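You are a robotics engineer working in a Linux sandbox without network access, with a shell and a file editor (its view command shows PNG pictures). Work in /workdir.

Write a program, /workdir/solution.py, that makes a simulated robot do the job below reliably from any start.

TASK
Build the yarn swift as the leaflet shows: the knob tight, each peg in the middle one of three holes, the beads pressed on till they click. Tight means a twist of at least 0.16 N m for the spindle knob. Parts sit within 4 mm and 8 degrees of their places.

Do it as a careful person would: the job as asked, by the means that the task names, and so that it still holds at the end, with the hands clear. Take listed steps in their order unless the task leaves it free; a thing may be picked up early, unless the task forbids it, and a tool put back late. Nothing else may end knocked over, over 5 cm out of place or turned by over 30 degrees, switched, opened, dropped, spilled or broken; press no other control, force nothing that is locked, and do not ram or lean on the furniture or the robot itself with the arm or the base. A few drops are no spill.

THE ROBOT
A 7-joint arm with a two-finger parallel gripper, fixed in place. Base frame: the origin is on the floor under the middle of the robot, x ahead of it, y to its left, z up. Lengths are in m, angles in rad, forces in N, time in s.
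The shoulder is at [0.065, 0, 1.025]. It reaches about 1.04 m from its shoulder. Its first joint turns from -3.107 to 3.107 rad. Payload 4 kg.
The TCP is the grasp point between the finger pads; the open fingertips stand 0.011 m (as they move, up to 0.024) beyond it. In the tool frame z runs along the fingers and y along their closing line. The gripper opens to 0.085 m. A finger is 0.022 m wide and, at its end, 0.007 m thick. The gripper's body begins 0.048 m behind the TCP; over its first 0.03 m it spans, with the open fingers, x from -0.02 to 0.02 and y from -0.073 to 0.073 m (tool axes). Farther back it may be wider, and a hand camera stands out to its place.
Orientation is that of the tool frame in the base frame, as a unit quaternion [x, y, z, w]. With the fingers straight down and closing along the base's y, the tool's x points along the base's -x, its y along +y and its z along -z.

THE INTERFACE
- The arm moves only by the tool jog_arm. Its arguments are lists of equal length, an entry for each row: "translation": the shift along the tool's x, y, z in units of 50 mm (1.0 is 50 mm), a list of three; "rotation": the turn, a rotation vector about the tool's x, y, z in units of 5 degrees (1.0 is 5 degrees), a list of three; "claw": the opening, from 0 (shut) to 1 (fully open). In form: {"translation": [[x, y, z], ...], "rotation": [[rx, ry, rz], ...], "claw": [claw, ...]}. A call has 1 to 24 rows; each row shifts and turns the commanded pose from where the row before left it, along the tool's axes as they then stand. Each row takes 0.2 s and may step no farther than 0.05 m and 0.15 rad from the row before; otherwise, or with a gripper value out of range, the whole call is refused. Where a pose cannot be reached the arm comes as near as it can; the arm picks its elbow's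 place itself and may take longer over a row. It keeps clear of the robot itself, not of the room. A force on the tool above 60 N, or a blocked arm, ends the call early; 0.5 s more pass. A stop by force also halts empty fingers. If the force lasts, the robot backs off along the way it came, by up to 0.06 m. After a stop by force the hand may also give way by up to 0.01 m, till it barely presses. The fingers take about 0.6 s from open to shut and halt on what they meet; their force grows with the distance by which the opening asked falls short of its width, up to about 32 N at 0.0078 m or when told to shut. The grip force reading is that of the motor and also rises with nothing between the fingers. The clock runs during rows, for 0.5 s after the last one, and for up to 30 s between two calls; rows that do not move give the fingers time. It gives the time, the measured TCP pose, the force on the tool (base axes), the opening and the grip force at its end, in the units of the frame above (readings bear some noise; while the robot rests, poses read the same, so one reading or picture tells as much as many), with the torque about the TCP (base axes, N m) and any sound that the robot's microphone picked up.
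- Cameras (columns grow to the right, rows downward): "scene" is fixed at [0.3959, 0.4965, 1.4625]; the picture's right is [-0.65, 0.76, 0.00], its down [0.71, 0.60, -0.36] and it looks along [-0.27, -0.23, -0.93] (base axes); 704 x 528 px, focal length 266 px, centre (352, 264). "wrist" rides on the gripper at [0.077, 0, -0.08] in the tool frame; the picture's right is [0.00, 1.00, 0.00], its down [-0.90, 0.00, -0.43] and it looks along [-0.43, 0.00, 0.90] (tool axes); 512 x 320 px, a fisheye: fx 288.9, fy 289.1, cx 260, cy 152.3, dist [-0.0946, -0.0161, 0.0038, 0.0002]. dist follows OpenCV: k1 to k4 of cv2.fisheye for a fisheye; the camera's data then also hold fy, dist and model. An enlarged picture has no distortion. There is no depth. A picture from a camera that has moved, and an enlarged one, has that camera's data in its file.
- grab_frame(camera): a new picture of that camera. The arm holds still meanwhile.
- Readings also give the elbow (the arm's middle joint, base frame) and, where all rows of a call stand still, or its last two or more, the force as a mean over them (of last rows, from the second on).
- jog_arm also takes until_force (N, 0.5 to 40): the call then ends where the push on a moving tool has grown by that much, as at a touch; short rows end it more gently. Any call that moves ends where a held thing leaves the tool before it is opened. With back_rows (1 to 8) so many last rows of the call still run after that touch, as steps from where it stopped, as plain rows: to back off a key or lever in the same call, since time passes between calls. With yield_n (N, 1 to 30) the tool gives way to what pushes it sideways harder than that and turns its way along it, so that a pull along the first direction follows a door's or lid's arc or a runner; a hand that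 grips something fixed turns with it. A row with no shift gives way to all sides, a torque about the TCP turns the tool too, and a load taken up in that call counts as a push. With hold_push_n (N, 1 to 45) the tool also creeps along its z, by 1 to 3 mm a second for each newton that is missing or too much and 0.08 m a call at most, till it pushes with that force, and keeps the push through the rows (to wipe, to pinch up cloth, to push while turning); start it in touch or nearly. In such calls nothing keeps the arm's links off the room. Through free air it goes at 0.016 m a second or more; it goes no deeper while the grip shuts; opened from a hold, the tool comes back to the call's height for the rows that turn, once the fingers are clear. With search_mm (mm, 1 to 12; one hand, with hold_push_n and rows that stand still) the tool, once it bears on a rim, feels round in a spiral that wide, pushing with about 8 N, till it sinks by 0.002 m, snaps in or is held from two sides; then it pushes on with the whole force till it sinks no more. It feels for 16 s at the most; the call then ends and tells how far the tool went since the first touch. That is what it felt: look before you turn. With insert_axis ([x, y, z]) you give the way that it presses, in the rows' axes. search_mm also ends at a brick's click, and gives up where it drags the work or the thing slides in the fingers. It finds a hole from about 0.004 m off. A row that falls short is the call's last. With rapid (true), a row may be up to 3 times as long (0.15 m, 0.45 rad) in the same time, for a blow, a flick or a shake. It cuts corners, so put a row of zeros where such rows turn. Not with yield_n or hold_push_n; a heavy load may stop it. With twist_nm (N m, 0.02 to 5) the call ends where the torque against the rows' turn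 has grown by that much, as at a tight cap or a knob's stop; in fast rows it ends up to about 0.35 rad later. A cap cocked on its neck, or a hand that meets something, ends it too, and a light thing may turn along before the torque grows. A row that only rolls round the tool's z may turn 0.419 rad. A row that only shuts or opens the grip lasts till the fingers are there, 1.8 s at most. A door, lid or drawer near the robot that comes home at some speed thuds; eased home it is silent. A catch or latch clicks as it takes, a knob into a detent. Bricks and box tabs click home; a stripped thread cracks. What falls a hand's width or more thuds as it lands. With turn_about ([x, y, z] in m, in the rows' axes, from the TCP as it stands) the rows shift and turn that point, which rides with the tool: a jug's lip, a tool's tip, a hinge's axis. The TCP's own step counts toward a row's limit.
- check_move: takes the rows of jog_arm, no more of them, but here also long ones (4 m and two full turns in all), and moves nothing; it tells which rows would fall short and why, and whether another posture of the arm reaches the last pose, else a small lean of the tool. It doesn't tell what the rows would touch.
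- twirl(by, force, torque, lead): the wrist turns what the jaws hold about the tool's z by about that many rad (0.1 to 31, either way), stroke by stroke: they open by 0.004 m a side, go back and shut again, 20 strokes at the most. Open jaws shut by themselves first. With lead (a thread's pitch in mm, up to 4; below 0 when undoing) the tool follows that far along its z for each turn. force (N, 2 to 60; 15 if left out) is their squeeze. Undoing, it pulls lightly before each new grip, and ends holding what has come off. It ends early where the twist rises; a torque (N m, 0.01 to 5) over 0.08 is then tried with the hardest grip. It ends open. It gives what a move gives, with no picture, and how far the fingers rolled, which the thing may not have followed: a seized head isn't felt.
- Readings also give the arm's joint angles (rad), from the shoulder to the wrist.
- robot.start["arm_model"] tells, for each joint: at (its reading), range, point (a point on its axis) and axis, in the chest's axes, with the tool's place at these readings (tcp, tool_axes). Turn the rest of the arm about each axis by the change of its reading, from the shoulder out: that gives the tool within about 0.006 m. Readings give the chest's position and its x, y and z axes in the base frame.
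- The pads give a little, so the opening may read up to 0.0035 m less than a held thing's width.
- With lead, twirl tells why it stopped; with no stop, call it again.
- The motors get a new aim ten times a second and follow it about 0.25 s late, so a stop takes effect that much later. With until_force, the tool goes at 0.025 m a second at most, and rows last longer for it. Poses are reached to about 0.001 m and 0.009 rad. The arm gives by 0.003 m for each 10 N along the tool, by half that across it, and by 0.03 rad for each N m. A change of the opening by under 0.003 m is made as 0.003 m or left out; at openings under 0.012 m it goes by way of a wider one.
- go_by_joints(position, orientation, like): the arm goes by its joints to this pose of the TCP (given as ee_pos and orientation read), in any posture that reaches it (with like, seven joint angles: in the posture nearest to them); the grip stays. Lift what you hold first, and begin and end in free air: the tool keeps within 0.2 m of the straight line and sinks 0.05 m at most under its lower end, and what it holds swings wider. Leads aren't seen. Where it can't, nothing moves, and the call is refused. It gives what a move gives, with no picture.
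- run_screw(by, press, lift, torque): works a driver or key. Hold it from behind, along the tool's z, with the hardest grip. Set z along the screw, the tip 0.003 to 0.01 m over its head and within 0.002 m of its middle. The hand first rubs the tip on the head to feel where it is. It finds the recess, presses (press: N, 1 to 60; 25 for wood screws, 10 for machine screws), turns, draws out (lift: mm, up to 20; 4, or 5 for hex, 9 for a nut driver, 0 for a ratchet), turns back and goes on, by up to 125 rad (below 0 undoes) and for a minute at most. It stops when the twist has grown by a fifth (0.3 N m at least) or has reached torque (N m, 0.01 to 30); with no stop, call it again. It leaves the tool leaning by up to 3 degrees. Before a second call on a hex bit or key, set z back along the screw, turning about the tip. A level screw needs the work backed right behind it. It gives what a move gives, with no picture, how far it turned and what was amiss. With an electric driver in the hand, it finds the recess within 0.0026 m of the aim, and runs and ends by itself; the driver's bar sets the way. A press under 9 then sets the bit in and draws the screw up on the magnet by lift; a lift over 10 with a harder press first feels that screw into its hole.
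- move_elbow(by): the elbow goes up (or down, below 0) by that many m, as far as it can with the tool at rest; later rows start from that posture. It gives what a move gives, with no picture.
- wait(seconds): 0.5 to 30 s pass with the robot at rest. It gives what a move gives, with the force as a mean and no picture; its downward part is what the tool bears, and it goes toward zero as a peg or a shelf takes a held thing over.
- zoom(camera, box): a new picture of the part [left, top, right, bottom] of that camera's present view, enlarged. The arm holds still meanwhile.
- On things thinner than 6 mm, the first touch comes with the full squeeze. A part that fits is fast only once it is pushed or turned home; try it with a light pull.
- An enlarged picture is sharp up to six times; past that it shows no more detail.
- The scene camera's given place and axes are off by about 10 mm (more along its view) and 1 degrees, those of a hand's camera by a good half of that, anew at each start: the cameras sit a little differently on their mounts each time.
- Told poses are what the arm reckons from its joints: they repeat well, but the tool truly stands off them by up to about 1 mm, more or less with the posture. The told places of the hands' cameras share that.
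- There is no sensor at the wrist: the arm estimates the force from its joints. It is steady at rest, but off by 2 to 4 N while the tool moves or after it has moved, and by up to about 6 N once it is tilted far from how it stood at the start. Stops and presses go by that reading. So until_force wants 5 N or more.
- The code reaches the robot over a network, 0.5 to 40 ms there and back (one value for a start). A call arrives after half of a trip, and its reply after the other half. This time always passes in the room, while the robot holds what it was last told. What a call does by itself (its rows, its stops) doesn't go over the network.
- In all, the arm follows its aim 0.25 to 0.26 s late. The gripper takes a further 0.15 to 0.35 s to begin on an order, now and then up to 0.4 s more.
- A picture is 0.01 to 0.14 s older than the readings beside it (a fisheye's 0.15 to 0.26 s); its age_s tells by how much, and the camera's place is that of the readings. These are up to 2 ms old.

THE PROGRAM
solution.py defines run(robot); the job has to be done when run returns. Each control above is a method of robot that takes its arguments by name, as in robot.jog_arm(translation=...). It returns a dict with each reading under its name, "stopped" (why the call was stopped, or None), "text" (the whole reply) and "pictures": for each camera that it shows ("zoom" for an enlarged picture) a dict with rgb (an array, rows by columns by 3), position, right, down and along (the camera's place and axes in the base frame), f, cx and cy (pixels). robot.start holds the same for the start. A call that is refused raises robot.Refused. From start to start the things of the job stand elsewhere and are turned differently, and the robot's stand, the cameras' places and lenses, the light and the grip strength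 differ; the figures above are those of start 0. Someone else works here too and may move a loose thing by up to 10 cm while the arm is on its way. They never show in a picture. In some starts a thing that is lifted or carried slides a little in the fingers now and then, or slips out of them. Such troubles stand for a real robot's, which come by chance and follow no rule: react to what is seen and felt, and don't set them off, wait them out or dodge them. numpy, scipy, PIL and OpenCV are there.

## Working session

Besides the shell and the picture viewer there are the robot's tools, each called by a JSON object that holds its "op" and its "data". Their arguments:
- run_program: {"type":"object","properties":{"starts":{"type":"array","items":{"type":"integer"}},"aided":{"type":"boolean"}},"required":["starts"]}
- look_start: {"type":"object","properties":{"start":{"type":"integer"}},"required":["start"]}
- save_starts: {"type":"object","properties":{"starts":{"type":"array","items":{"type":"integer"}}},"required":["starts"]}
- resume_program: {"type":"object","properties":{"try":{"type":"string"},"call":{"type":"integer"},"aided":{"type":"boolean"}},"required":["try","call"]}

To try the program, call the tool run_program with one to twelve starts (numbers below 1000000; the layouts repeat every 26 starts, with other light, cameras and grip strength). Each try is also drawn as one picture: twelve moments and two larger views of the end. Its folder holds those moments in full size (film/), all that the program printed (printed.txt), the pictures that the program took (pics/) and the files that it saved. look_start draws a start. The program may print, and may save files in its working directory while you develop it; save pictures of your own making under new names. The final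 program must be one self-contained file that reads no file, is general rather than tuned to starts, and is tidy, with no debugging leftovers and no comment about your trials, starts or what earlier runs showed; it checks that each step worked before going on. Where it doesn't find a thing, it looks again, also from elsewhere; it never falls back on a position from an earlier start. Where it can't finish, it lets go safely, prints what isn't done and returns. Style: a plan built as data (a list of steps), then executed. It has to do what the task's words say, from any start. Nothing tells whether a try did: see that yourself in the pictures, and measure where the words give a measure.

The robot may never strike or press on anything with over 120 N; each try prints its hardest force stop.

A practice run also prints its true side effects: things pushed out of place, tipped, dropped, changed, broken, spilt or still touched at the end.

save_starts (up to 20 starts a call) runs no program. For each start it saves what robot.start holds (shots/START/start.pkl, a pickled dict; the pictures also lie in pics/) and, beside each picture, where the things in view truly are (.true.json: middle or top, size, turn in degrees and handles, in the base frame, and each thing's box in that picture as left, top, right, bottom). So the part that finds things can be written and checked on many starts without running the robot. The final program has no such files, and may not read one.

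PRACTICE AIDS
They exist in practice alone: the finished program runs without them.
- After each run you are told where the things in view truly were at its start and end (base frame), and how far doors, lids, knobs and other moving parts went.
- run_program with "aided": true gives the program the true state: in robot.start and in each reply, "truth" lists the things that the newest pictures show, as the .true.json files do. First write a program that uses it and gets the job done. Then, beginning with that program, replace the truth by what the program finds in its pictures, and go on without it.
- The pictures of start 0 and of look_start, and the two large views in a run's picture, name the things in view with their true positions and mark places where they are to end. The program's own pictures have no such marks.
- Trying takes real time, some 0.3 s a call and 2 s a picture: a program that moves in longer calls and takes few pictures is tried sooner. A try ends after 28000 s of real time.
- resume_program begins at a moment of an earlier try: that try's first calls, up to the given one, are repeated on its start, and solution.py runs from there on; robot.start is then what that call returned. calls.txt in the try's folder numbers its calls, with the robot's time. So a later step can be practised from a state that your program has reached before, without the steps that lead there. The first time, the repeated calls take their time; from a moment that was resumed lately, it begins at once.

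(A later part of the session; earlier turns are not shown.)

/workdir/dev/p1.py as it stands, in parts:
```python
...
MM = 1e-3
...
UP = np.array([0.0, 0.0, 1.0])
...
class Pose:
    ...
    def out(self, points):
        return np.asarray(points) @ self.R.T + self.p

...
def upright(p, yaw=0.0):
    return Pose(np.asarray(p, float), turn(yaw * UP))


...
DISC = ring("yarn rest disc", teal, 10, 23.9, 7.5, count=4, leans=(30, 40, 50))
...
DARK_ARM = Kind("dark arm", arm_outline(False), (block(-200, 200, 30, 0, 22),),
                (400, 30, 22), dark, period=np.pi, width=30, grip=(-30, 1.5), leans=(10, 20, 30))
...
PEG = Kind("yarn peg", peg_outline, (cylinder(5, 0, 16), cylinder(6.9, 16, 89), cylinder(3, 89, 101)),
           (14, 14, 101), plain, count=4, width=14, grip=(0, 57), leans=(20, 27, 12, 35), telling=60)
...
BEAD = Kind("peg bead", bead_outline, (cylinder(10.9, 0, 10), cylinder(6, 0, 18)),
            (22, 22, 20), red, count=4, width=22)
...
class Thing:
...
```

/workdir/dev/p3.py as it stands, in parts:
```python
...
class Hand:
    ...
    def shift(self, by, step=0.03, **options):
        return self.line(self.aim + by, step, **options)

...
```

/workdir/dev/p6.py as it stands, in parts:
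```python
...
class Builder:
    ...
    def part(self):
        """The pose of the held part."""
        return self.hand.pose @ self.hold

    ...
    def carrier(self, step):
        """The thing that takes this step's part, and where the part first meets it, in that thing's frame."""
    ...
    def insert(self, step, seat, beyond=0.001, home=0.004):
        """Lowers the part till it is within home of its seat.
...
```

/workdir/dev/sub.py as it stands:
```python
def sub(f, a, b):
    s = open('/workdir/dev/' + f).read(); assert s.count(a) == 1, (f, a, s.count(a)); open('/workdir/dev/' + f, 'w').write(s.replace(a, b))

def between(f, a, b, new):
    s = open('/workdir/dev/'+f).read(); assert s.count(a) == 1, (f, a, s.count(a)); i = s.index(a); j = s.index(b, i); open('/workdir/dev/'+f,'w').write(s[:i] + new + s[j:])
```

```bash
cd /workdir; cat dev/p[1-6].py | awk 'length>120{print NR": "$0}'; cat dev/p1.py
```

```text
179:     halves = [np.pi * (eye[2] < z[0]), *np.arccos(facing), np.pi * (eye[2] > z[-1])]    # that face the eye, face by face
585:     """A cost for each posture that is near a joint's end, a straight shoulder, a straight or wound wrist, or the mast."""
1242:             + [Thing(kind, Pose(end + z * UP)) for end in ends for kind, z in ((PEG, 0.068), (DISC, 0.084), (BEAD, 0.16))])
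1708:             if way < 0.5 * MM or self.hand.shift(-way * UP, 0.0025, until_force=9) or before - self.part.p[2] < 1.5 * MM:
1841:         return upright(carrier.pose.out(mouth) - step.depth * MM * UP, self.cross.yaw + (step.kind is DARK_ARM) * np.pi / 2)
"""Builds the yarn swift: finds the parts with the hand camera and fits them in the leaflet's order."""
from collections import Counter
from dataclasses import dataclass, field, replace
from typing import Callable

import cv2
import numpy as np
from scipy.optimize import least_squares
from scipy.spatial.transform import Rotation

MM = 1e-3
DEG = np.pi / 180
UP = np.array([0.0, 0.0, 1.0])
TABLE = 0.74


class Trouble(Exception):
    """An attempt at a step went wrong."""


class Lost(Trouble):
    """A part is nowhere to be found; trying again won't help."""


# ---------------------------------------------------------------- geometry

def wrap(angle, period=2 * np.pi):
    return (angle + period / 2) % period - period / 2


def heading(angle):
    """Level unit vectors at these angles from the x axis."""
    angle = np.asarray(angle, float)
    return np.stack([np.cos(angle), np.sin(angle), np.zeros_like(angle)], -1)


def turn(vector):
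    return Rotation.from_rotvec(vector).as_matrix()


def turn_between(a, b):
    """The rotation vector from axes a to axes b, given in a."""
    return Rotation.from_matrix(a.T @ b).as_rotvec()


def norm(v):
    return np.linalg.norm(v, axis=-1)


def flat(v):
    return np.asarray(v) * (1, 1, 0)


def at_height(p, z):
    return np.array([p[0], p[1], z])


@dataclass(frozen=True)
class Pose:
    p: np.ndarray
    R: np.ndarray = field(default_factory=lambda: np.eye(3))

    def __matmul__(self, other):
        return Pose(self.out(other.p), self.R @ other.R)

    def __add__(self, shift):
        return Pose(self.p + shift, self.R)

    def inverse(self):
        back = np.linalg.inv(self.R)
        return Pose(-back @ self.p, back)

    def out(self, points):
        return np.asarray(points) @ self.R.T + self.p

    def into(self, points):
        return (points - self.p) @ self.R

    @property
    def yaw(self):
        return np.arctan2(self.R[1, 0], self.R[0, 0])

    @property
    def toppled(self):
        return self.R[2, 2] < 0.7


def upright(p, yaw=0.0):
    return Pose(np.asarray(p, float), turn(yaw * UP))


def about(axis, angle):
    """A turn about the vertical through this point."""
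    return upright(axis, angle) @ Pose(-axis)


@dataclass(frozen=True)
class Solid:
    """A box, or with round=True a cylinder about z of radius half[0]."""
    pose: Pose
    half: np.ndarray
    round: bool = False

    def distance(self, points):
        q = np.abs(self.pose.into(points))
        if self.round:
            q = np.stack([np.hypot(q[..., 0], q[..., 1]), q[..., 2]], -1) - self.half[::2]
        else:
            q = q - self.half
        return norm(np.maximum(q, 0)) + np.minimum(q.max(-1), 0)

    def surface(self):
        """Points along its edges, about a centimetre apart."""
        x, y, z = self.half
        if self.round:
            rim = x * heading(np.arange(20) * np.pi / 10)
            points = [rim + up * UP for up in np.linspace(-z, z, int(z / 0.006) + 2)]
        else:
            points = [[(along, a, b) for a in (-y, y) for b in (-z, z)]
                      for along in np.linspace(-x, x, int(x / 0.006) + 2)]
        return self.pose.out(np.vstack(points))


def cylinder(radius, low, high):
    return Solid(Pose(UP * (low + high) / 2 * MM), np.array([radius, radius, (high - low) / 2]) * MM, True)


def block(x0, x1, width, low, high):
    return Solid(Pose(np.array([x0 + x1, 0, low + high]) / 2 * MM), np.array([x1 - x0, width, high - low]) / 2 * MM)


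def distance_to(solids, points):
    nearest = np.full(points.shape[:-1], np.inf)
    for solid in solids:
        nearest = np.minimum(nearest, solid.distance(points))
    return nearest


# ---------------------------------------------------------------- the parts
# A part's frame has its origin in the middle of its underside. Sizes are in mm here. An outline is a
# list of edges, each a row of points with a row of tangents, as seen from an eye in the part's frame.

def circle(radius, z, x=0.0, n=48):
    out = heading(np.arange(n) * 2 * np.pi / n)
    return radius * out + (x, 0, z), np.cross(UP, out)


def near_arc(radius, z, eye, n=16):
    half = 0.85 * np.arccos(min(1.0, radius / max(norm(eye[:2]), 1e-6)))
    out = heading(np.arctan2(eye[1], eye[0]) + np.linspace(-half, half, n if half > 0.3 else 0))
    return radius * out + z * UP, np.cross(UP, out)


def far_arc(radius, z, eye, n=24):
    """The part of a top rim that stands out against what lies behind it."""
    half = np.pi - np.arccos(min(1.0, radius / max(norm(eye[:2]), 1e-6)))
    out = heading(np.arctan2(-eye[1], -eye[0]) + 0.9 * np.linspace(-half, half, n))
    return radius * out + z * UP, np.cross(UP, out)


def segment(a, b, n):
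    a, b = np.array(a, float), np.array(b, float)
    return a + (np.arange(n)[:, None] + 0.5) / n * (b - a), np.tile((b - a) / norm(b - a), (n, 1))


def flanks(radius, low, high, eye, n=12):
    away = norm(eye[:2])
    if away < 1.6 * radius:
        return []
    sides = radius * heading(np.arctan2(eye[1], eye[0]) + np.array([-1, 1]) * np.arccos(radius / away))
    return [segment(side + low * UP, side + high * UP, n) for side in sides]


def contour(profile, eye, n=30):
    """The contour of a round, bulging body, from its (radius, height) pairs from the foot up."""
    r, z = np.transpose(profile)
    cone = r[:-1] + np.diff(r) / np.diff(z) * (eye[2] - z[:-1])
    facing = np.clip(cone / max(norm(eye[:2]), 1e-6), -1, 1)
    halves = [np.pi * (eye[2] < z[0]), *np.arccos(facing), np.pi * (eye[2] > z[-1])]    # that face the eye, face by face
    corners = r.repeat(2), z.repeat(2), np.repeat(halves, 2)[1:-1]
    lengths = np.abs(np.diff(corners[2])) * corners[0][1:]
    lengths[1::2] = np.hypot(np.diff(r), np.diff(z)) * (np.abs(facing) < 1)
    along = np.append(0, np.cumsum(lengths))

    def side(way, ahead):
        r, z, angle = (np.interp((np.arange(n) + 0.5 + ahead) / n * along[-1], along, c) for c in corners)
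        return r[:, None] * heading(np.arctan2(eye[1], eye[0]) + way * angle) + z[:, None] * UP

    return [(side(way, 0), side(way, 0.4) - side(way, -0.4)) for way in (-1, 1)]


def ring_outline(height, *radii):
    return lambda eye: [circle(r, height, n=48 if r > 10 else 32) for r in radii]


def base_outline(eye):
    return [circle(75.3, 5.5, n=72), circle(66, 15.5, n=72), circle(20.8, 40.6), circle(2, 108, n=20),
            *flanks(4.7, 46, 92, eye)]


def arm_outline(notched_top):
    def outline(eye):
        edges = [circle(5.2, 11 if notched_top else 22, n=32)]
        for end in (-1, 1):
            edges += [circle(5.25, 22, x=end * x, n=32) for x in (100, 140, 180)]
            edges += [segment((end * 18, y, 22), (end * 198, y, 22), 45) for y in (-15, 15)]
            edges += [segment((end * x, -13, 22), (end * x, 13, 22), 8) for x in (200, 15.4)[:1 + notched_top]]
        return edges
    return outline


def cross_outline(eye):
    edges = [circle(5.25, 22, x=x, n=16) for x in (100, 180)] + [segment((200, -13, 22), (200, 13, 22), 6)]
    edges += [segment((28, y, 22), (198, y, 22), 30) for y in (-15, 15)]
    quarters = [turn(k * np.pi / 2 * UP) for k in range(4)]
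    return [(points @ quarter, tangents @ quarter) for points, tangents in edges for quarter in quarters]


def knob_outline(eye):
    """The ten-sided top, the edges that bound the knob, and its round neck."""
    edges = [near_arc(14, 0, eye)]
    for side in range(10):
        out = heading((side + 0.5) * np.pi / 5)
        facets = [-UP, out, 0.8 * out + 0.6 * UP, UP]
        for (r, z), below, above in zip([(17, 6), (17, 14), (14.05, 18)], facets, facets[1:]):
            a, b = r * heading(np.array([side, side + 1]) * np.pi / 5) + z * UP
            if z == 18 or (below @ (eye - a)) * (above @ (eye - a)) < 0:
                edges.append(segment(0.9 * a + 0.1 * b, 0.1 * a + 0.9 * b, 7))
    return edges


def peg_top_outline(eye):
    return [circle(2.72, 101, n=24), far_arc(3.97, 99.4, eye, 16), far_arc(7, 89.7, eye),
            *flanks(3.97, 93, 99, eye, 4), *flanks(7, 74, 86, eye, 4)]


def peg_outline(eye):
    return [*peg_top_outline(eye), *flanks(7, 20, 72, eye), near_arc(7, 16.5, eye, 20), *flanks(5, 2, 14, eye, 4)]


def bead_outline(eye):
    underside = [near_arc(10.9, 0, eye, 12), circle(4.2, 0, n=12)] if eye[2] < 0 else []
    return contour([(10.9, 0), (10.9, 11), (10.1, 15.1), (7.55, 18.6), (2.8, 20.6)], eye) + underside


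def rack_outline(eye):
    corners = 50 * np.array([[1, 1, 0], [-1, 1, 0], [-1, -1, 0], [1, -1, 0], [1, 1, 0]]) + 21 * UP
    return [segment(a, b, 20) for a, b in zip(corners, corners[1:])]


# Colours are judged as (red, green, blue), scaled so that the table has TABLE_COLOUR.

def red(c):
    return c[0] > 1.5 * c[1]


def teal(c):
    return c[1] > 1.2 * c[0]


def plain(c):
    return not red(c) and not teal(c)


def light(c):
    return plain(c) and c[1] ** 2 > 1.3 * c[2]


def dark(c):
    return plain(c) and not light(c)


@dataclass(frozen=True, eq=False)
class Kind:
    name: str
    outline: Callable
    solids: tuple
    size: tuple             # length, breadth and height (mm)
    colour: Callable
    count: int = 1
    period: float = 0.0     # the turn after which it looks the same; 0 if it is round
    width: float = 0.0      # between the fingers (mm)
    grip: tuple = (0, 1.5)  # x and z (mm) of the fingers' lowest corner
    leans: tuple = (25, 35, 15, 50)     # of the fingers from the part's axis (degrees), the best first
    telling: int = 20       # so many points of its outline have to show to tell it from other things


def ring(name, colour, height, *radii, **more):
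    across = 2 * radii[0]
    return Kind(name, ring_outline(height, *radii), (cylinder(radii[0], 0, height),), (across, across, height),
                colour, width=across, **more)


BASE = Kind("base", base_outline, (cylinder(75, 0, 5.5), cylinder(66, 0, 15.5), cylinder(42, 0, 23),
                                   cylinder(20.8, 0, 40.6), cylinder(4.7, 0, 94), cylinder(2, 0, 108)),
            (150, 150, 108), plain, width=10, grip=(0, 55), leans=(25, 35))
BEARING = ring("ball bearing", plain, 11, 20, 16.3, 9, 5.1)
WASHER = ring("thrust washer", plain, 9, 25, 5.1)
COLLAR = ring("brass collar", plain, 12, 17.9, 5.1)
DISC = ring("yarn rest disc", teal, 10, 23.9, 7.5, count=4, leans=(30, 40, 50))
PALE_ARM = Kind("pale arm", arm_outline(True),
                (block(-200, -15.4, 30, 0, 22), block(15.4, 200, 30, 0, 22), block(-16, 16, 30, 0, 11)),
                (400, 30, 22), light, period=np.pi, width=30, leans=(10, 20, 30))
DARK_ARM = Kind("dark arm", arm_outline(False), (block(-200, 200, 30, 0, 22),),
                (400, 30, 22), dark, period=np.pi, width=30, grip=(-30, 1.5), leans=(10, 20, 30))
KNOB = Kind("spindle knob", knob_outline, (cylinder(16.5, 6, 14), cylinder(13.5, 0, 18)),
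            (34, 34, 18), dark, period=np.pi / 5, width=32.5, leans=(0,))
PEG = Kind("yarn peg", peg_outline, (cylinder(5, 0, 16), cylinder(6.9, 16, 89), cylinder(3, 89, 101)),
           (14, 14, 101), plain, count=4, width=14, grip=(0, 57), leans=(20, 27, 12, 35), telling=60)
PEG_TOP = replace(PEG, outline=peg_top_outline)
BEAD = Kind("peg bead", bead_outline, (cylinder(10.9, 0, 10), cylinder(6, 0, 18)),
            (22, 22, 20), red, count=4, width=22)
RACK = Kind("peg rack", rack_outline, (block(-50, 50, 100, 0, 21),), (100, 100, 21), plain, period=np.pi / 2)
CROSS = Kind("cross", cross_outline, (), (400, 400, 22), plain, period=np.pi / 2, width=30, grip=(-185, 8))
ARMS = (PALE_ARM, DARK_ARM)
KINDS = (BASE, RACK, PALE_ARM, DARK_ARM, BEARING, WASHER, COLLAR, KNOB, DISC, BEAD, PEG)
RACK_HOLES = np.array([(x, y, 4.7) for x in (-25, 25) for y in (-25, 25)]) * MM


@dataclass(eq=False)
class Thing:
    kind: Kind
    pose: Pose
    fitted: bool = False

    def solids(self):
        return [replace(s, pose=self.pose @ s.pose) for s in self.kind.solids]

    def surface(self):
        return np.vstack([s.surface() for s in self.solids()])

    @property
    def top(self):
        return self.pose.out(self.kind.size[2] * MM * UP)

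    @property
    def middle(self):
        return (self.pose.p + self.top) / 2

    @property
    def spot(self):
        """The point of the table under its middle."""
        return at_height(self.middle, TABLE)
```

```bash
cd /workdir; python3 - <<'E'
import sys; sys.path.insert(0,'dev')
from sub import sub, between
sub('p1.py','''    halves = [np.pi * (eye[2] < z[0]), *np.arccos(facing), np.pi * (eye[2] > z[-1])]    # that face the eye, face by face
''','''    halves = [np.pi * (eye[2] < z[0]), *np.arccos(facing), np.pi * (eye[2] > z[-1])]    # of the arcs that face the eye
''')
sub('p3.py','''"""A cost for each posture that is near a joint's end, a straight shoulder, a straight or wound wrist, or the mast."""''','''"""A cost for each posture near a joint's end, a straight shoulder, a straight or wound wrist, or the mast."""''')
sub('p5.py','''            + [Thing(kind, Pose(end + z * UP)) for end in ends for kind, z in ((PEG, 0.068), (DISC, 0.084), (BEAD, 0.16))])
''','''            + [Thing(kind, Pose(end + z * UP)) for end in ends
               for kind, z in ((PEG, 0.068), (DISC, 0.084), (BEAD, 0.16))])
''')
sub('p6.py','''            if way < 0.5 * MM or self.hand.shift(-way * UP, 0.0025, until_force=9) or before - self.part.p[2] < 1.5 * MM:
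                break
''','''            arrived = way < 0.5 * MM or self.hand.shift(-way * UP, 0.0025, until_force=9)
            if arrived or before - self.part.p[2] < 1.5 * MM:
                break
''')
sub('p6.py','''        return upright(carrier.pose.out(mouth) - step.depth * MM * UP, self.cross.yaw + (step.kind is DARK_ARM) * np.pi / 2)
''','''        yaw = self.cross.yaw + (step.kind is DARK_ARM) * np.pi / 2
        return upright(carrier.pose.out(mouth) - step.depth * MM * UP, yaw)
''')
E
python3 dev/lint.py | grep -v "unused local"; mkdir -p dev/bak/c11; cp dev/p[1-6].py dev/bak/c11/; dev/mk.sh "_LOG['verbose']=True"
```

```text
undefined self top
self attrs never set: set()
```

{"op": "run_program", "data": {"starts": [39,40,41,42,43,44,68,107]}}

```text
start 39: the program ran to its end; ended at 1482 s after 1042 calls; force stops 0; side effects: none; picture: runs/060_start39/film.png
truly, at the start (base frame, m): swift base middle [0.454, 0.483, 0.794], turned -36.0 degrees; ball bearing middle [0.688, 0.376, 0.745], turned 1.0 degrees; thrust washer middle [0.544, 0.269, 0.744], turned -142.0 degrees; brass collar middle [0.33, 0.621, 0.746], turned 97.0 degrees; pale arm middle [0.329, 0.402, 0.751], turned -44.0 degrees; dark arm middle [0.239, 0.375, 0.751], turned -44.0 degrees; yarn peg middle [0.534, 0.109, 0.795], turned 135.0 degrees; yarn rest disc middle [0.254, 0.587, 0.745], turned -160.0 degrees; yarn peg middle [0.57, 0.145, 0.795], turned 135.0 degrees; yarn rest disc middle [0.108, 0.634, 0.745], turned 130.0 degrees; yarn peg middle [0.57, 0.074, 0.795], turned 135.0 degrees; yarn rest disc middle [0.187, 0.693, 0.745], turned -23.0 degrees; yarn peg middle [0.605, 0.11, 0.795], turned 135.0 degrees; yarn rest disc middle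 [0.041, 0.689, 0.745], turned -87.0 degrees; spindle knob middle [0.568, 0.367, 0.749], turned 57.0 degrees; peg bead middle [0.406, 0.7, 0.75], turned -70.0 degrees
truly, at the end (base frame, m): swift base middle [0.454, 0.483, 0.794], turned -36.0 degrees; brass collar middle [0.454, 0.483, 0.83], turned 82.0 degrees; pale arm middle [0.454, 0.483, 0.813], turned 176.0 degrees; dark arm middle [0.454, 0.483, 0.813], turned -94.0 degrees; yarn peg middle [0.593, 0.473, 0.857], turned -139.0 degrees; yarn rest disc middle [0.445, 0.343, 0.829], turned -165.0 degrees; yarn peg middle [0.315, 0.494, 0.857], turned -154.0 degrees; yarn rest disc middle [0.593, 0.473, 0.829], turned 140.0 degrees; yarn peg middle [0.463, 0.622, 0.857], turned -139.0 degrees; yarn rest disc middle [0.463, 0.622, 0.829], turned -13.0 degrees; yarn peg middle [0.445, 0.344, 0.857], turned -138.0 degrees; yarn rest disc middle [0.315, 0.494, 0.829], turned -91.0 degrees; spindle knob middle [0.454, 0.483, 0.846], turned 74.0 degrees; peg bead middle [0.445, 0.344, 0.909], turned -15.0 degrees; peg bead middle [0.593, 0.473, 0.909], turned 180.0 degrees; peg bead middle [0.463, 0.622, 0.909], turned 90.0 degrees
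find the parts: not found: yarn peg
The yarn swift is built.

start 40: the program ran to its end; ended at 1410 s after 955 calls; force stops 0; side effects: none; picture: runs/060_start40/film.png
truly, at the start (base frame, m): swift base middle [0.451, 0.493, 0.794], turned 57.0 degrees; ball bearing middle [0.654, 0.018, 0.745], turned 30.0 degrees; thrust washer middle [0.577, 0.394, 0.744], turned -149.0 degrees; brass collar middle [0.516, 0.32, 0.746], turned 39.0 degrees; pale arm middle [0.368, 0.348, 0.751], turned -45.0 degrees; dark arm middle [0.246, 0.357, 0.751], turned -44.0 degrees; yarn peg middle [0.575, 0.147, 0.795], turned 140.0 degrees; yarn rest disc middle [0.079, 0.629, 0.745], turned -38.0 degrees; yarn peg middle [0.607, 0.185, 0.795], turned 140.0 degrees; yarn rest disc middle [0.069, 0.532, 0.745], turned -139.0 degrees; yarn peg middle [0.613, 0.115, 0.795], turned 140.0 degrees; yarn rest disc middle [0.189, 0.868, 0.745], turned 48.0 degrees; yarn peg middle [0.646, 0.153, 0.795], turned 140.0 degrees; yarn rest disc middle [0.303, 0.627, 0.745], turned -49.0 degrees; spindle knob middle [0.686, 0.332, 0.749], turned -51.0 degrees; peg bead middle [0.353, 0.567, 0.75], turned 170.0 degrees
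truly, at the end (base frame, m): swift base middle [0.451, 0.493, 0.794], turned 57.0 degrees; brass collar middle [0.452, 0.493, 0.83], turned 51.0 degrees; pale arm middle [0.452, 0.493, 0.813], turned 162.0 degrees; dark arm middle [0.452, 0.493, 0.813], turned -108.0 degrees; yarn peg middle [0.585, 0.451, 0.857], turned -162.0 degrees; yarn rest disc middle [0.495, 0.625, 0.829], turned -41.0 degrees; yarn peg middle [0.495, 0.626, 0.857], turned -163.0 degrees; yarn rest disc middle [0.585, 0.451, 0.829], turned -143.0 degrees; yarn peg middle [0.319, 0.536, 0.857], turned -150.0 degrees; yarn rest disc middle [0.408, 0.36, 0.829], turned 45.0 degrees; yarn peg middle [0.408, 0.36, 0.857], turned -163.0 degrees; yarn rest disc middle [0.319, 0.537, 0.829], turned -36.0 degrees; spindle knob middle [0.451, 0.493, 0.846], turned 5.0 degrees; peg bead middle [0.495, 0.626, 0.909], turned -147.0 degrees; peg bead middle [0.408, 0.36, 0.909], turned -65.0 degrees; peg bead middle [0.585, 0.451, 0.909], turned -145.0 degrees
The yarn swift is built.

start 41: the program ran to its end; ended at 1423 s after 972 calls; force stops 0; side effects: none; picture: runs/060_start41/film.png
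truly, at the start (base frame, m): swift base middle [0.519, 0.52, 0.794], turned 18.0 degrees; ball bearing middle [0.784, 0.073, 0.745], turned 91.0 degrees; thrust washer middle [0.485, 0.149, 0.744], turned -173.0 degrees; brass collar middle [0.449, 0.367, 0.746], turned 65.0 degrees; pale arm middle [0.358, 0.371, 0.751], turned -45.0 degrees; dark arm middle [0.301, 0.331, 0.751], turned -41.0 degrees; yarn peg middle [0.551, 0.105, 0.795], turned 135.0 degrees; yarn rest disc middle [0.185, 0.596, 0.745], turned -151.0 degrees; yarn peg middle [0.586, 0.14, 0.795], turned 135.0 degrees; yarn rest disc middle [0.097, 0.519, 0.745], turned 80.0 degrees; yarn peg middle [0.586, 0.069, 0.795], turned 135.0 degrees; yarn rest disc middle [0.326, 0.536, 0.745], turned 46.0 degrees; yarn peg middle [0.622, 0.105, 0.795], turned 135.0 degrees; yarn rest disc middle [0.22, 0.781, 0.745], turned 52.0 degrees; spindle knob middle [0.637, 0.232, 0.749], turned -73.0 degrees; peg bead middle [0.326, 0.664, 0.75], turned 44.0 degrees
truly, at the end (base frame, m): swift base middle [0.524, 0.495, 0.794], turned 17.0 degrees; thrust washer middle [0.524, 0.495, 0.797], turned -90.0 degrees; brass collar middle [0.525, 0.496, 0.83], turned 104.0 degrees; pale arm middle [0.524, 0.495, 0.813], turned 173.0 degrees; dark arm middle [0.525, 0.495, 0.813], turned -97.0 degrees; yarn peg middle [0.663, 0.479, 0.857], turned -158.0 degrees; yarn rest disc middle [0.542, 0.634, 0.829], turned -142.0 degrees; yarn peg middle [0.386, 0.512, 0.857], turned -157.0 degrees; yarn rest disc middle [0.663, 0.48, 0.829], turned 87.0 degrees; yarn peg middle [0.542, 0.634, 0.857], turned -143.0 degrees; yarn rest disc middle [0.385, 0.513, 0.829], turned 68.0 degrees; yarn peg middle [0.506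, 0.357, 0.857], turned -142.0 degrees; yarn rest disc middle [0.506, 0.357, 0.829], turned -30.0 degrees; spindle knob middle [0.524, 0.495, 0.846], turned -37.0 degrees; peg bead middle [0.663, 0.479, 0.909], turned 67.0 degrees; peg bead middle [0.506, 0.357, 0.909], turned -95.0 degrees
thrust washer on the bearing: the fingers missed the thrust washer
thrust washer on the bearing: the thrust washer has been moved
The yarn swift is built.

start 42: the program ran to its end; ended at 1534 s after 1020 calls; force stops 0; side effects: none; picture: runs/060_start42/film.png
truly, at the start (base frame, m): swift base middle [0.543, 0.451, 0.794], turned -48.0 degrees; ball bearing middle [0.342, 0.467, 0.745], turned 39.0 degrees; thrust washer middle [0.577, 0.193, 0.744], turned 65.0 degrees; brass collar middle [0.686, 0.32, 0.746], turned 139.0 degrees; pale arm middle [0.316, 0.366, 0.751], turned -44.0 degrees; dark arm middle [0.355, 0.216, 0.751], turned -47.0 degrees; yarn peg middle [0.572, 0.059, 0.795], turned 135.0 degrees; yarn rest disc middle [0.447, 0.35, 0.745], turned 67.0 degrees; yarn peg middle [0.608, 0.094, 0.795], turned 135.0 degrees; yarn rest disc middle [0.235, 0.795, 0.745], turned -33.0 degrees; yarn peg middle [0.608, 0.024, 0.795], turned 135.0 degrees; yarn rest disc middle [0.108, 0.569, 0.745], turned -30.0 degrees; yarn peg middle [0.643, 0.059, 0.795], turned 135.0 degrees; yarn rest disc middle [0.395, 0.653, 0.745], turned 80.0 degrees; spindle knob middle [0.53, 0.298, 0.749], turned -155.0 degrees; peg bead middle [0.395, 0.425, 0.75], turned -165.0 degrees
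truly, at the end (base frame, m): swift base middle [0.516, 0.422, 0.794], turned -47.0 degrees; brass collar middle [0.517, 0.422, 0.83], turned 138.0 degrees; pale arm middle [0.517, 0.422, 0.813], turned -178.0 degrees; dark arm middle [0.517, 0.422, 0.813], turned 93.0 degrees; yarn peg middle [0.656, 0.428, 0.857], turned 138.0 degrees; yarn rest disc middle [0.509, 0.561, 0.829], turned 84.0 degrees; yarn peg middle [0.377, 0.417, 0.857], turned -133.0 degrees; yarn rest disc middle [0.523, 0.283, 0.829], turned -133.0 degrees; yarn peg middle [0.51, 0.561, 0.857], turned -132.0 degrees; yarn rest disc middle [0.656, 0.428, 0.829], turned -103.0 degrees; yarn peg middle [0.523, 0.283, 0.857], turned 138.0 degrees; yarn rest disc middle [0.377, 0.417, 0.829], turned 111.0 degrees; spindle knob middle [0.516, 0.422, 0.846], turned -114.0 degrees; peg bead middle [0.656, 0.428, 0.909], turned 153.0 degrees; peg bead middle [0.523, 0.283, 0.909], turned -141.0 degrees; peg bead middle [0.51, 0.561, 0.909], turned -175.0 degrees
disc 4 over its peg: the fingers missed the yarn rest disc
disc 4 over its peg: the yarn rest disc has been moved
bead 3 on its peg: the part slipped out of the fingers
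The yarn swift is built.

start 43: the program ran to its end; ended at 1387 s after 929 calls; force stops 0; side effects: none; picture: runs/060_start43/film.png
truly, at the start (base frame, m): swift base middle [0.543, 0.483, 0.794], turned 176.0 degrees; ball bearing middle [0.576, 0.171, 0.745], turned 125.0 degrees; thrust washer middle [0.774, 0.239, 0.744], turned -161.0 degrees; brass collar middle [0.71, 0.401, 0.746], turned 64.0 degrees; pale arm middle [0.399, 0.348, 0.751], turned -47.0 degrees; dark arm middle [0.304, 0.339, 0.751], turned -47.0 degrees; yarn peg middle [0.581, 0.073, 0.795], turned 136.0 degrees; yarn rest disc middle [0.428, 0.612, 0.745], turned -169.0 degrees; yarn peg middle [0.616, 0.109, 0.795], turned 136.0 degrees; yarn rest disc middle [0.108, 0.528, 0.745], turned -161.0 degrees; yarn peg middle [0.617, 0.039, 0.795], turned 136.0 degrees; yarn rest disc middle [0.128, 0.724, 0.745], turned -40.0 degrees; yarn peg middle [0.652, 0.075, 0.795], turned 136.0 degrees; yarn rest disc middle [0.013, 0.649, 0.745], turned -95.0 degrees; spindle knob middle [0.679, 0.292, 0.749], turned -172.0 degrees; peg bead middle [0.343, 0.584, 0.75], turned 170.0 degrees
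truly, at the end (base frame, m): swift base middle [0.542, 0.482, 0.794], turned 176.0 degrees; thrust washer middle [0.542, 0.482, 0.797], turned -142.0 degrees; brass collar middle [0.542, 0.483, 0.83], turned 83.0 degrees; pale arm middle [0.542, 0.482, 0.813], turned -176.0 degrees; dark arm middle [0.542, 0.483, 0.813], turned -86.0 degrees; yarn peg middle [0.681, 0.491, 0.857], turned 140.0 degrees; yarn rest disc middle [0.403, 0.474, 0.829], turned -121.0 degrees; yarn peg middle [0.403, 0.474, 0.857], turned -131.0 degrees; yarn rest disc middle [0.681, 0.491, 0.829], turned 128.0 degrees; yarn peg middle [0.533, 0.622, 0.857], turned -146.0 degrees; yarn rest disc middle [0.552, 0.343, 0.829], turned -127.0 degrees; yarn peg middle [0.552, 0.343, 0.857], turned 140.0 degrees; yarn rest disc middle [0.532, 0.621, 0.829], turned -92.0 degrees; spindle knob middle [0.542, 0.482, 0.846], turned -148.0 degrees; peg bead middle [0.681, 0.491, 0.909], turned 114.0 degrees; peg bead middle [0.533, 0.622, 0.909], turned -113.0 degrees
ball bearing on the spindle: the ball bearing doesn't go on
The yarn swift is built.

start 44: the program ran to its end; ended at 1515 s after 1016 calls; force stops 0; side effects: none; picture: runs/060_start44/film.png
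truly, at the start (base frame, m): swift base middle [0.534, 0.512, 0.794], turned 69.0 degrees; ball bearing middle [0.762, 0.129, 0.745], turned 56.0 degrees; thrust washer middle [0.604, 0.233, 0.744], turned -34.0 degrees; brass collar middle [0.748, -0.021, 0.746], turned -33.0 degrees; pale arm middle [0.391, 0.338, 0.751], turned -48.0 degrees; dark arm middle [0.288, 0.34, 0.751], turned -43.0 degrees; yarn peg middle [0.628, 0.079, 0.795], turned 132.0 degrees; yarn rest disc middle [0.184, 0.579, 0.745], turned -101.0 degrees; yarn peg middle [0.666, 0.113, 0.795], turned 132.0 degrees; yarn rest disc middle [0.098, 0.512, 0.745], turned 47.0 degrees; yarn peg middle [0.661, 0.042, 0.795], turned 132.0 degrees; yarn rest disc middle [0.097, 0.671, 0.745], turned 78.0 degrees; yarn peg middle [0.699, 0.075, 0.795], turned 132.0 degrees; yarn rest disc middle [0.279, 0.558, 0.745], turned 115.0 degrees; spindle knob middle [0.669, 0.413, 0.749], turned 86.0 degrees; peg bead middle [0.369, 0.531, 0.75], turned 103.0 degrees
truly, at the end (base frame, m): swift base middle [0.514, 0.492, 0.794], turned 64.0 degrees; brass collar middle [0.514, 0.493, 0.83], turned 19.0 degrees; pale arm middle [0.514, 0.493, 0.813], turned -174.0 degrees; dark arm middle [0.515, 0.493, 0.813], turned -83.0 degrees; yarn peg middle [0.653, 0.508, 0.857], turned 142.0 degrees; yarn rest disc middle [0.497, 0.631, 0.829], turned -79.0 degrees; yarn peg middle [0.376, 0.477, 0.857], turned -147.0 degrees; yarn rest disc middle [0.654, 0.508, 0.829], turned -22.0 degrees; yarn peg middle [0.498, 0.631, 0.858], turned -148.0 degrees; yarn rest disc middle [0.376, 0.477, 0.829], turned 99.0 degrees; yarn peg middle [0.532, 0.354, 0.857], turned 140.0 degrees; yarn rest disc middle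 [0.532, 0.354, 0.829], turned 92.0 degrees; spindle knob middle [0.514, 0.492, 0.846], turned 109.0 degrees; peg bead middle [0.653, 0.508, 0.909], turned 50.0 degrees; peg bead middle [0.532, 0.354, 0.909], turned 69.0 degrees; peg bead middle [0.498, 0.631, 0.909], turned -21.0 degrees
ball bearing on the spindle: the ball bearing doesn't go on
The yarn swift is built.

start 68: the program ran to its end; ended at 1531 s after 1006 calls; force stops 0; side effects: none; picture: runs/060_start68/film.png
truly, at the start (base frame, m): swift base middle [0.543, 0.451, 0.794], turned -48.0 degrees; ball bearing middle [0.342, 0.467, 0.745], turned 39.0 degrees; thrust washer middle [0.577, 0.193, 0.744], turned 65.0 degrees; brass collar middle [0.686, 0.32, 0.746], turned 139.0 degrees; pale arm middle [0.316, 0.366, 0.751], turned -44.0 degrees; dark arm middle [0.355, 0.216, 0.751], turned -47.0 degrees; yarn peg middle [0.572, 0.059, 0.795], turned 135.0 degrees; yarn rest disc middle [0.447, 0.35, 0.745], turned 67.0 degrees; yarn peg middle [0.608, 0.094, 0.795], turned 135.0 degrees; yarn rest disc middle [0.235, 0.795, 0.745], turned -33.0 degrees; yarn peg middle [0.608, 0.024, 0.795], turned 135.0 degrees; yarn rest disc middle [0.108, 0.569, 0.745], turned -30.0 degrees; yarn peg middle [0.643, 0.059, 0.795], turned 135.0 degrees; yarn rest disc middle [0.395, 0.653, 0.745], turned 80.0 degrees; spindle knob middle [0.53, 0.298, 0.749], turned -155.0 degrees; peg bead middle [0.395, 0.425, 0.75], turned -165.0 degrees
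truly, at the end (base frame, m): swift base middle [0.527, 0.415, 0.794], turned -47.0 degrees; brass collar middle [0.527, 0.416, 0.83], turned 153.0 degrees; pale arm middle [0.527, 0.415, 0.813], turned 180.0 degrees; dark arm middle [0.527, 0.415, 0.813], turned 90.0 degrees; yarn peg middle [0.666, 0.415, 0.857], turned 134.0 degrees; yarn rest disc middle [0.527, 0.554, 0.829], turned 127.0 degrees; yarn peg middle [0.387, 0.416, 0.857], turned -136.0 degrees; yarn rest disc middle [0.525, 0.276, 0.829], turned -107.0 degrees; yarn peg middle [0.527, 0.555, 0.857], turned -136.0 degrees; yarn rest disc middle [0.666, 0.415, 0.829], turned -105.0 degrees; yarn peg middle [0.526, 0.276, 0.857], turned 135.0 degrees; yarn rest disc middle [0.386, 0.416, 0.829], turned 108.0 degrees; spindle knob middle [0.527, 0.415, 0.846], turned 137.0 degrees; peg bead middle [0.526, 0.276, 0.909], turned -153.0 degrees; peg bead middle [0.527, 0.555, 0.909], turned 139.0 degrees; peg bead middle [0.666, 0.415, 0.909], turned 80.0 degrees
make room round the base: the spindle knob isn't where it was
ball bearing on the spindle: the ball bearing isn't where it was
ball bearing on the spindle: the part slipped out of the fingers
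The yarn swift is built.

start 107: the program ran to its end; ended at 1299 s after 874 calls; force stops 0; side effects: none; picture: runs/060_start107/film.png
truly, at the start (base frame, m): swift base middle [0.565, 0.261, 0.794], turned -53.0 degrees; ball bearing middle [0.811, 0.08, 0.745], turned -50.0 degrees; thrust washer middle [0.759, 0.139, 0.744], turned 20.0 degrees; brass collar middle [0.805, -0.022, 0.746], turned 142.0 degrees; pale arm middle [0.484, 0.159, 0.751], turned -46.0 degrees; dark arm middle [0.453, 0.101, 0.751], turned -45.0 degrees; yarn peg middle [0.665, -0.049, 0.795], turned 100.0 degrees; yarn rest disc middle [0.358, 0.423, 0.745], turned 128.0 degrees; yarn peg middle [0.714, -0.04, 0.795], turned 100.0 degrees; yarn rest disc middle [0.444, 0.33, 0.745], turned 177.0 degrees; yarn peg middle [0.674, -0.098, 0.795], turned 100.0 degrees; yarn rest disc middle [0.178, 0.4, 0.745], turned 134.0 degrees; yarn peg middle [0.723, -0.09, 0.795], turned 100.0 degrees; yarn rest disc middle [0.275, 0.372, 0.745], turned 111.0 degrees; spindle knob middle [0.627, 0.109, 0.749], turned 80.0 degrees; peg bead middle [0.503, 0.37, 0.75], turned -96.0 degrees
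truly, at the end (base frame, m): swift base middle [0.565, 0.261, 0.794], turned -53.0 degrees; brass collar middle [0.565, 0.262, 0.83], turned -132.0 degrees; pale arm middle [0.565, 0.262, 0.813], turned -3.0 degrees; dark arm middle [0.565, 0.262, 0.813], turned 86.0 degrees; yarn peg middle [0.705, 0.254, 0.857], turned 101.0 degrees; yarn rest disc middle [0.704, 0.254, 0.829], turned 79.0 degrees; yarn peg middle [0.426, 0.27, 0.857], turned 111.0 degrees; yarn rest disc middle [0.557, 0.123, 0.829], turned -126.0 degrees; yarn peg middle [0.574, 0.401, 0.857], turned 110.0 degrees; yarn rest disc middle [0.427, 0.27, 0.829], turned 25.0 degrees; yarn peg middle [0.557, 0.122, 0.857], turned 112.0 degrees; yarn rest disc middle [0.574, 0.402, 0.829], turned 81.0 degrees; spindle knob middle [0.565, 0.261, 0.846], turned 120.0 degrees; peg bead middle [0.557, 0.122, 0.909], turned -99.0 degrees; peg bead middle [0.426, 0.27, 0.909], turned -6.0 degrees; peg bead middle [0.574, 0.401, 0.909], turned -69.0 degrees
The yarn swift is built.
```

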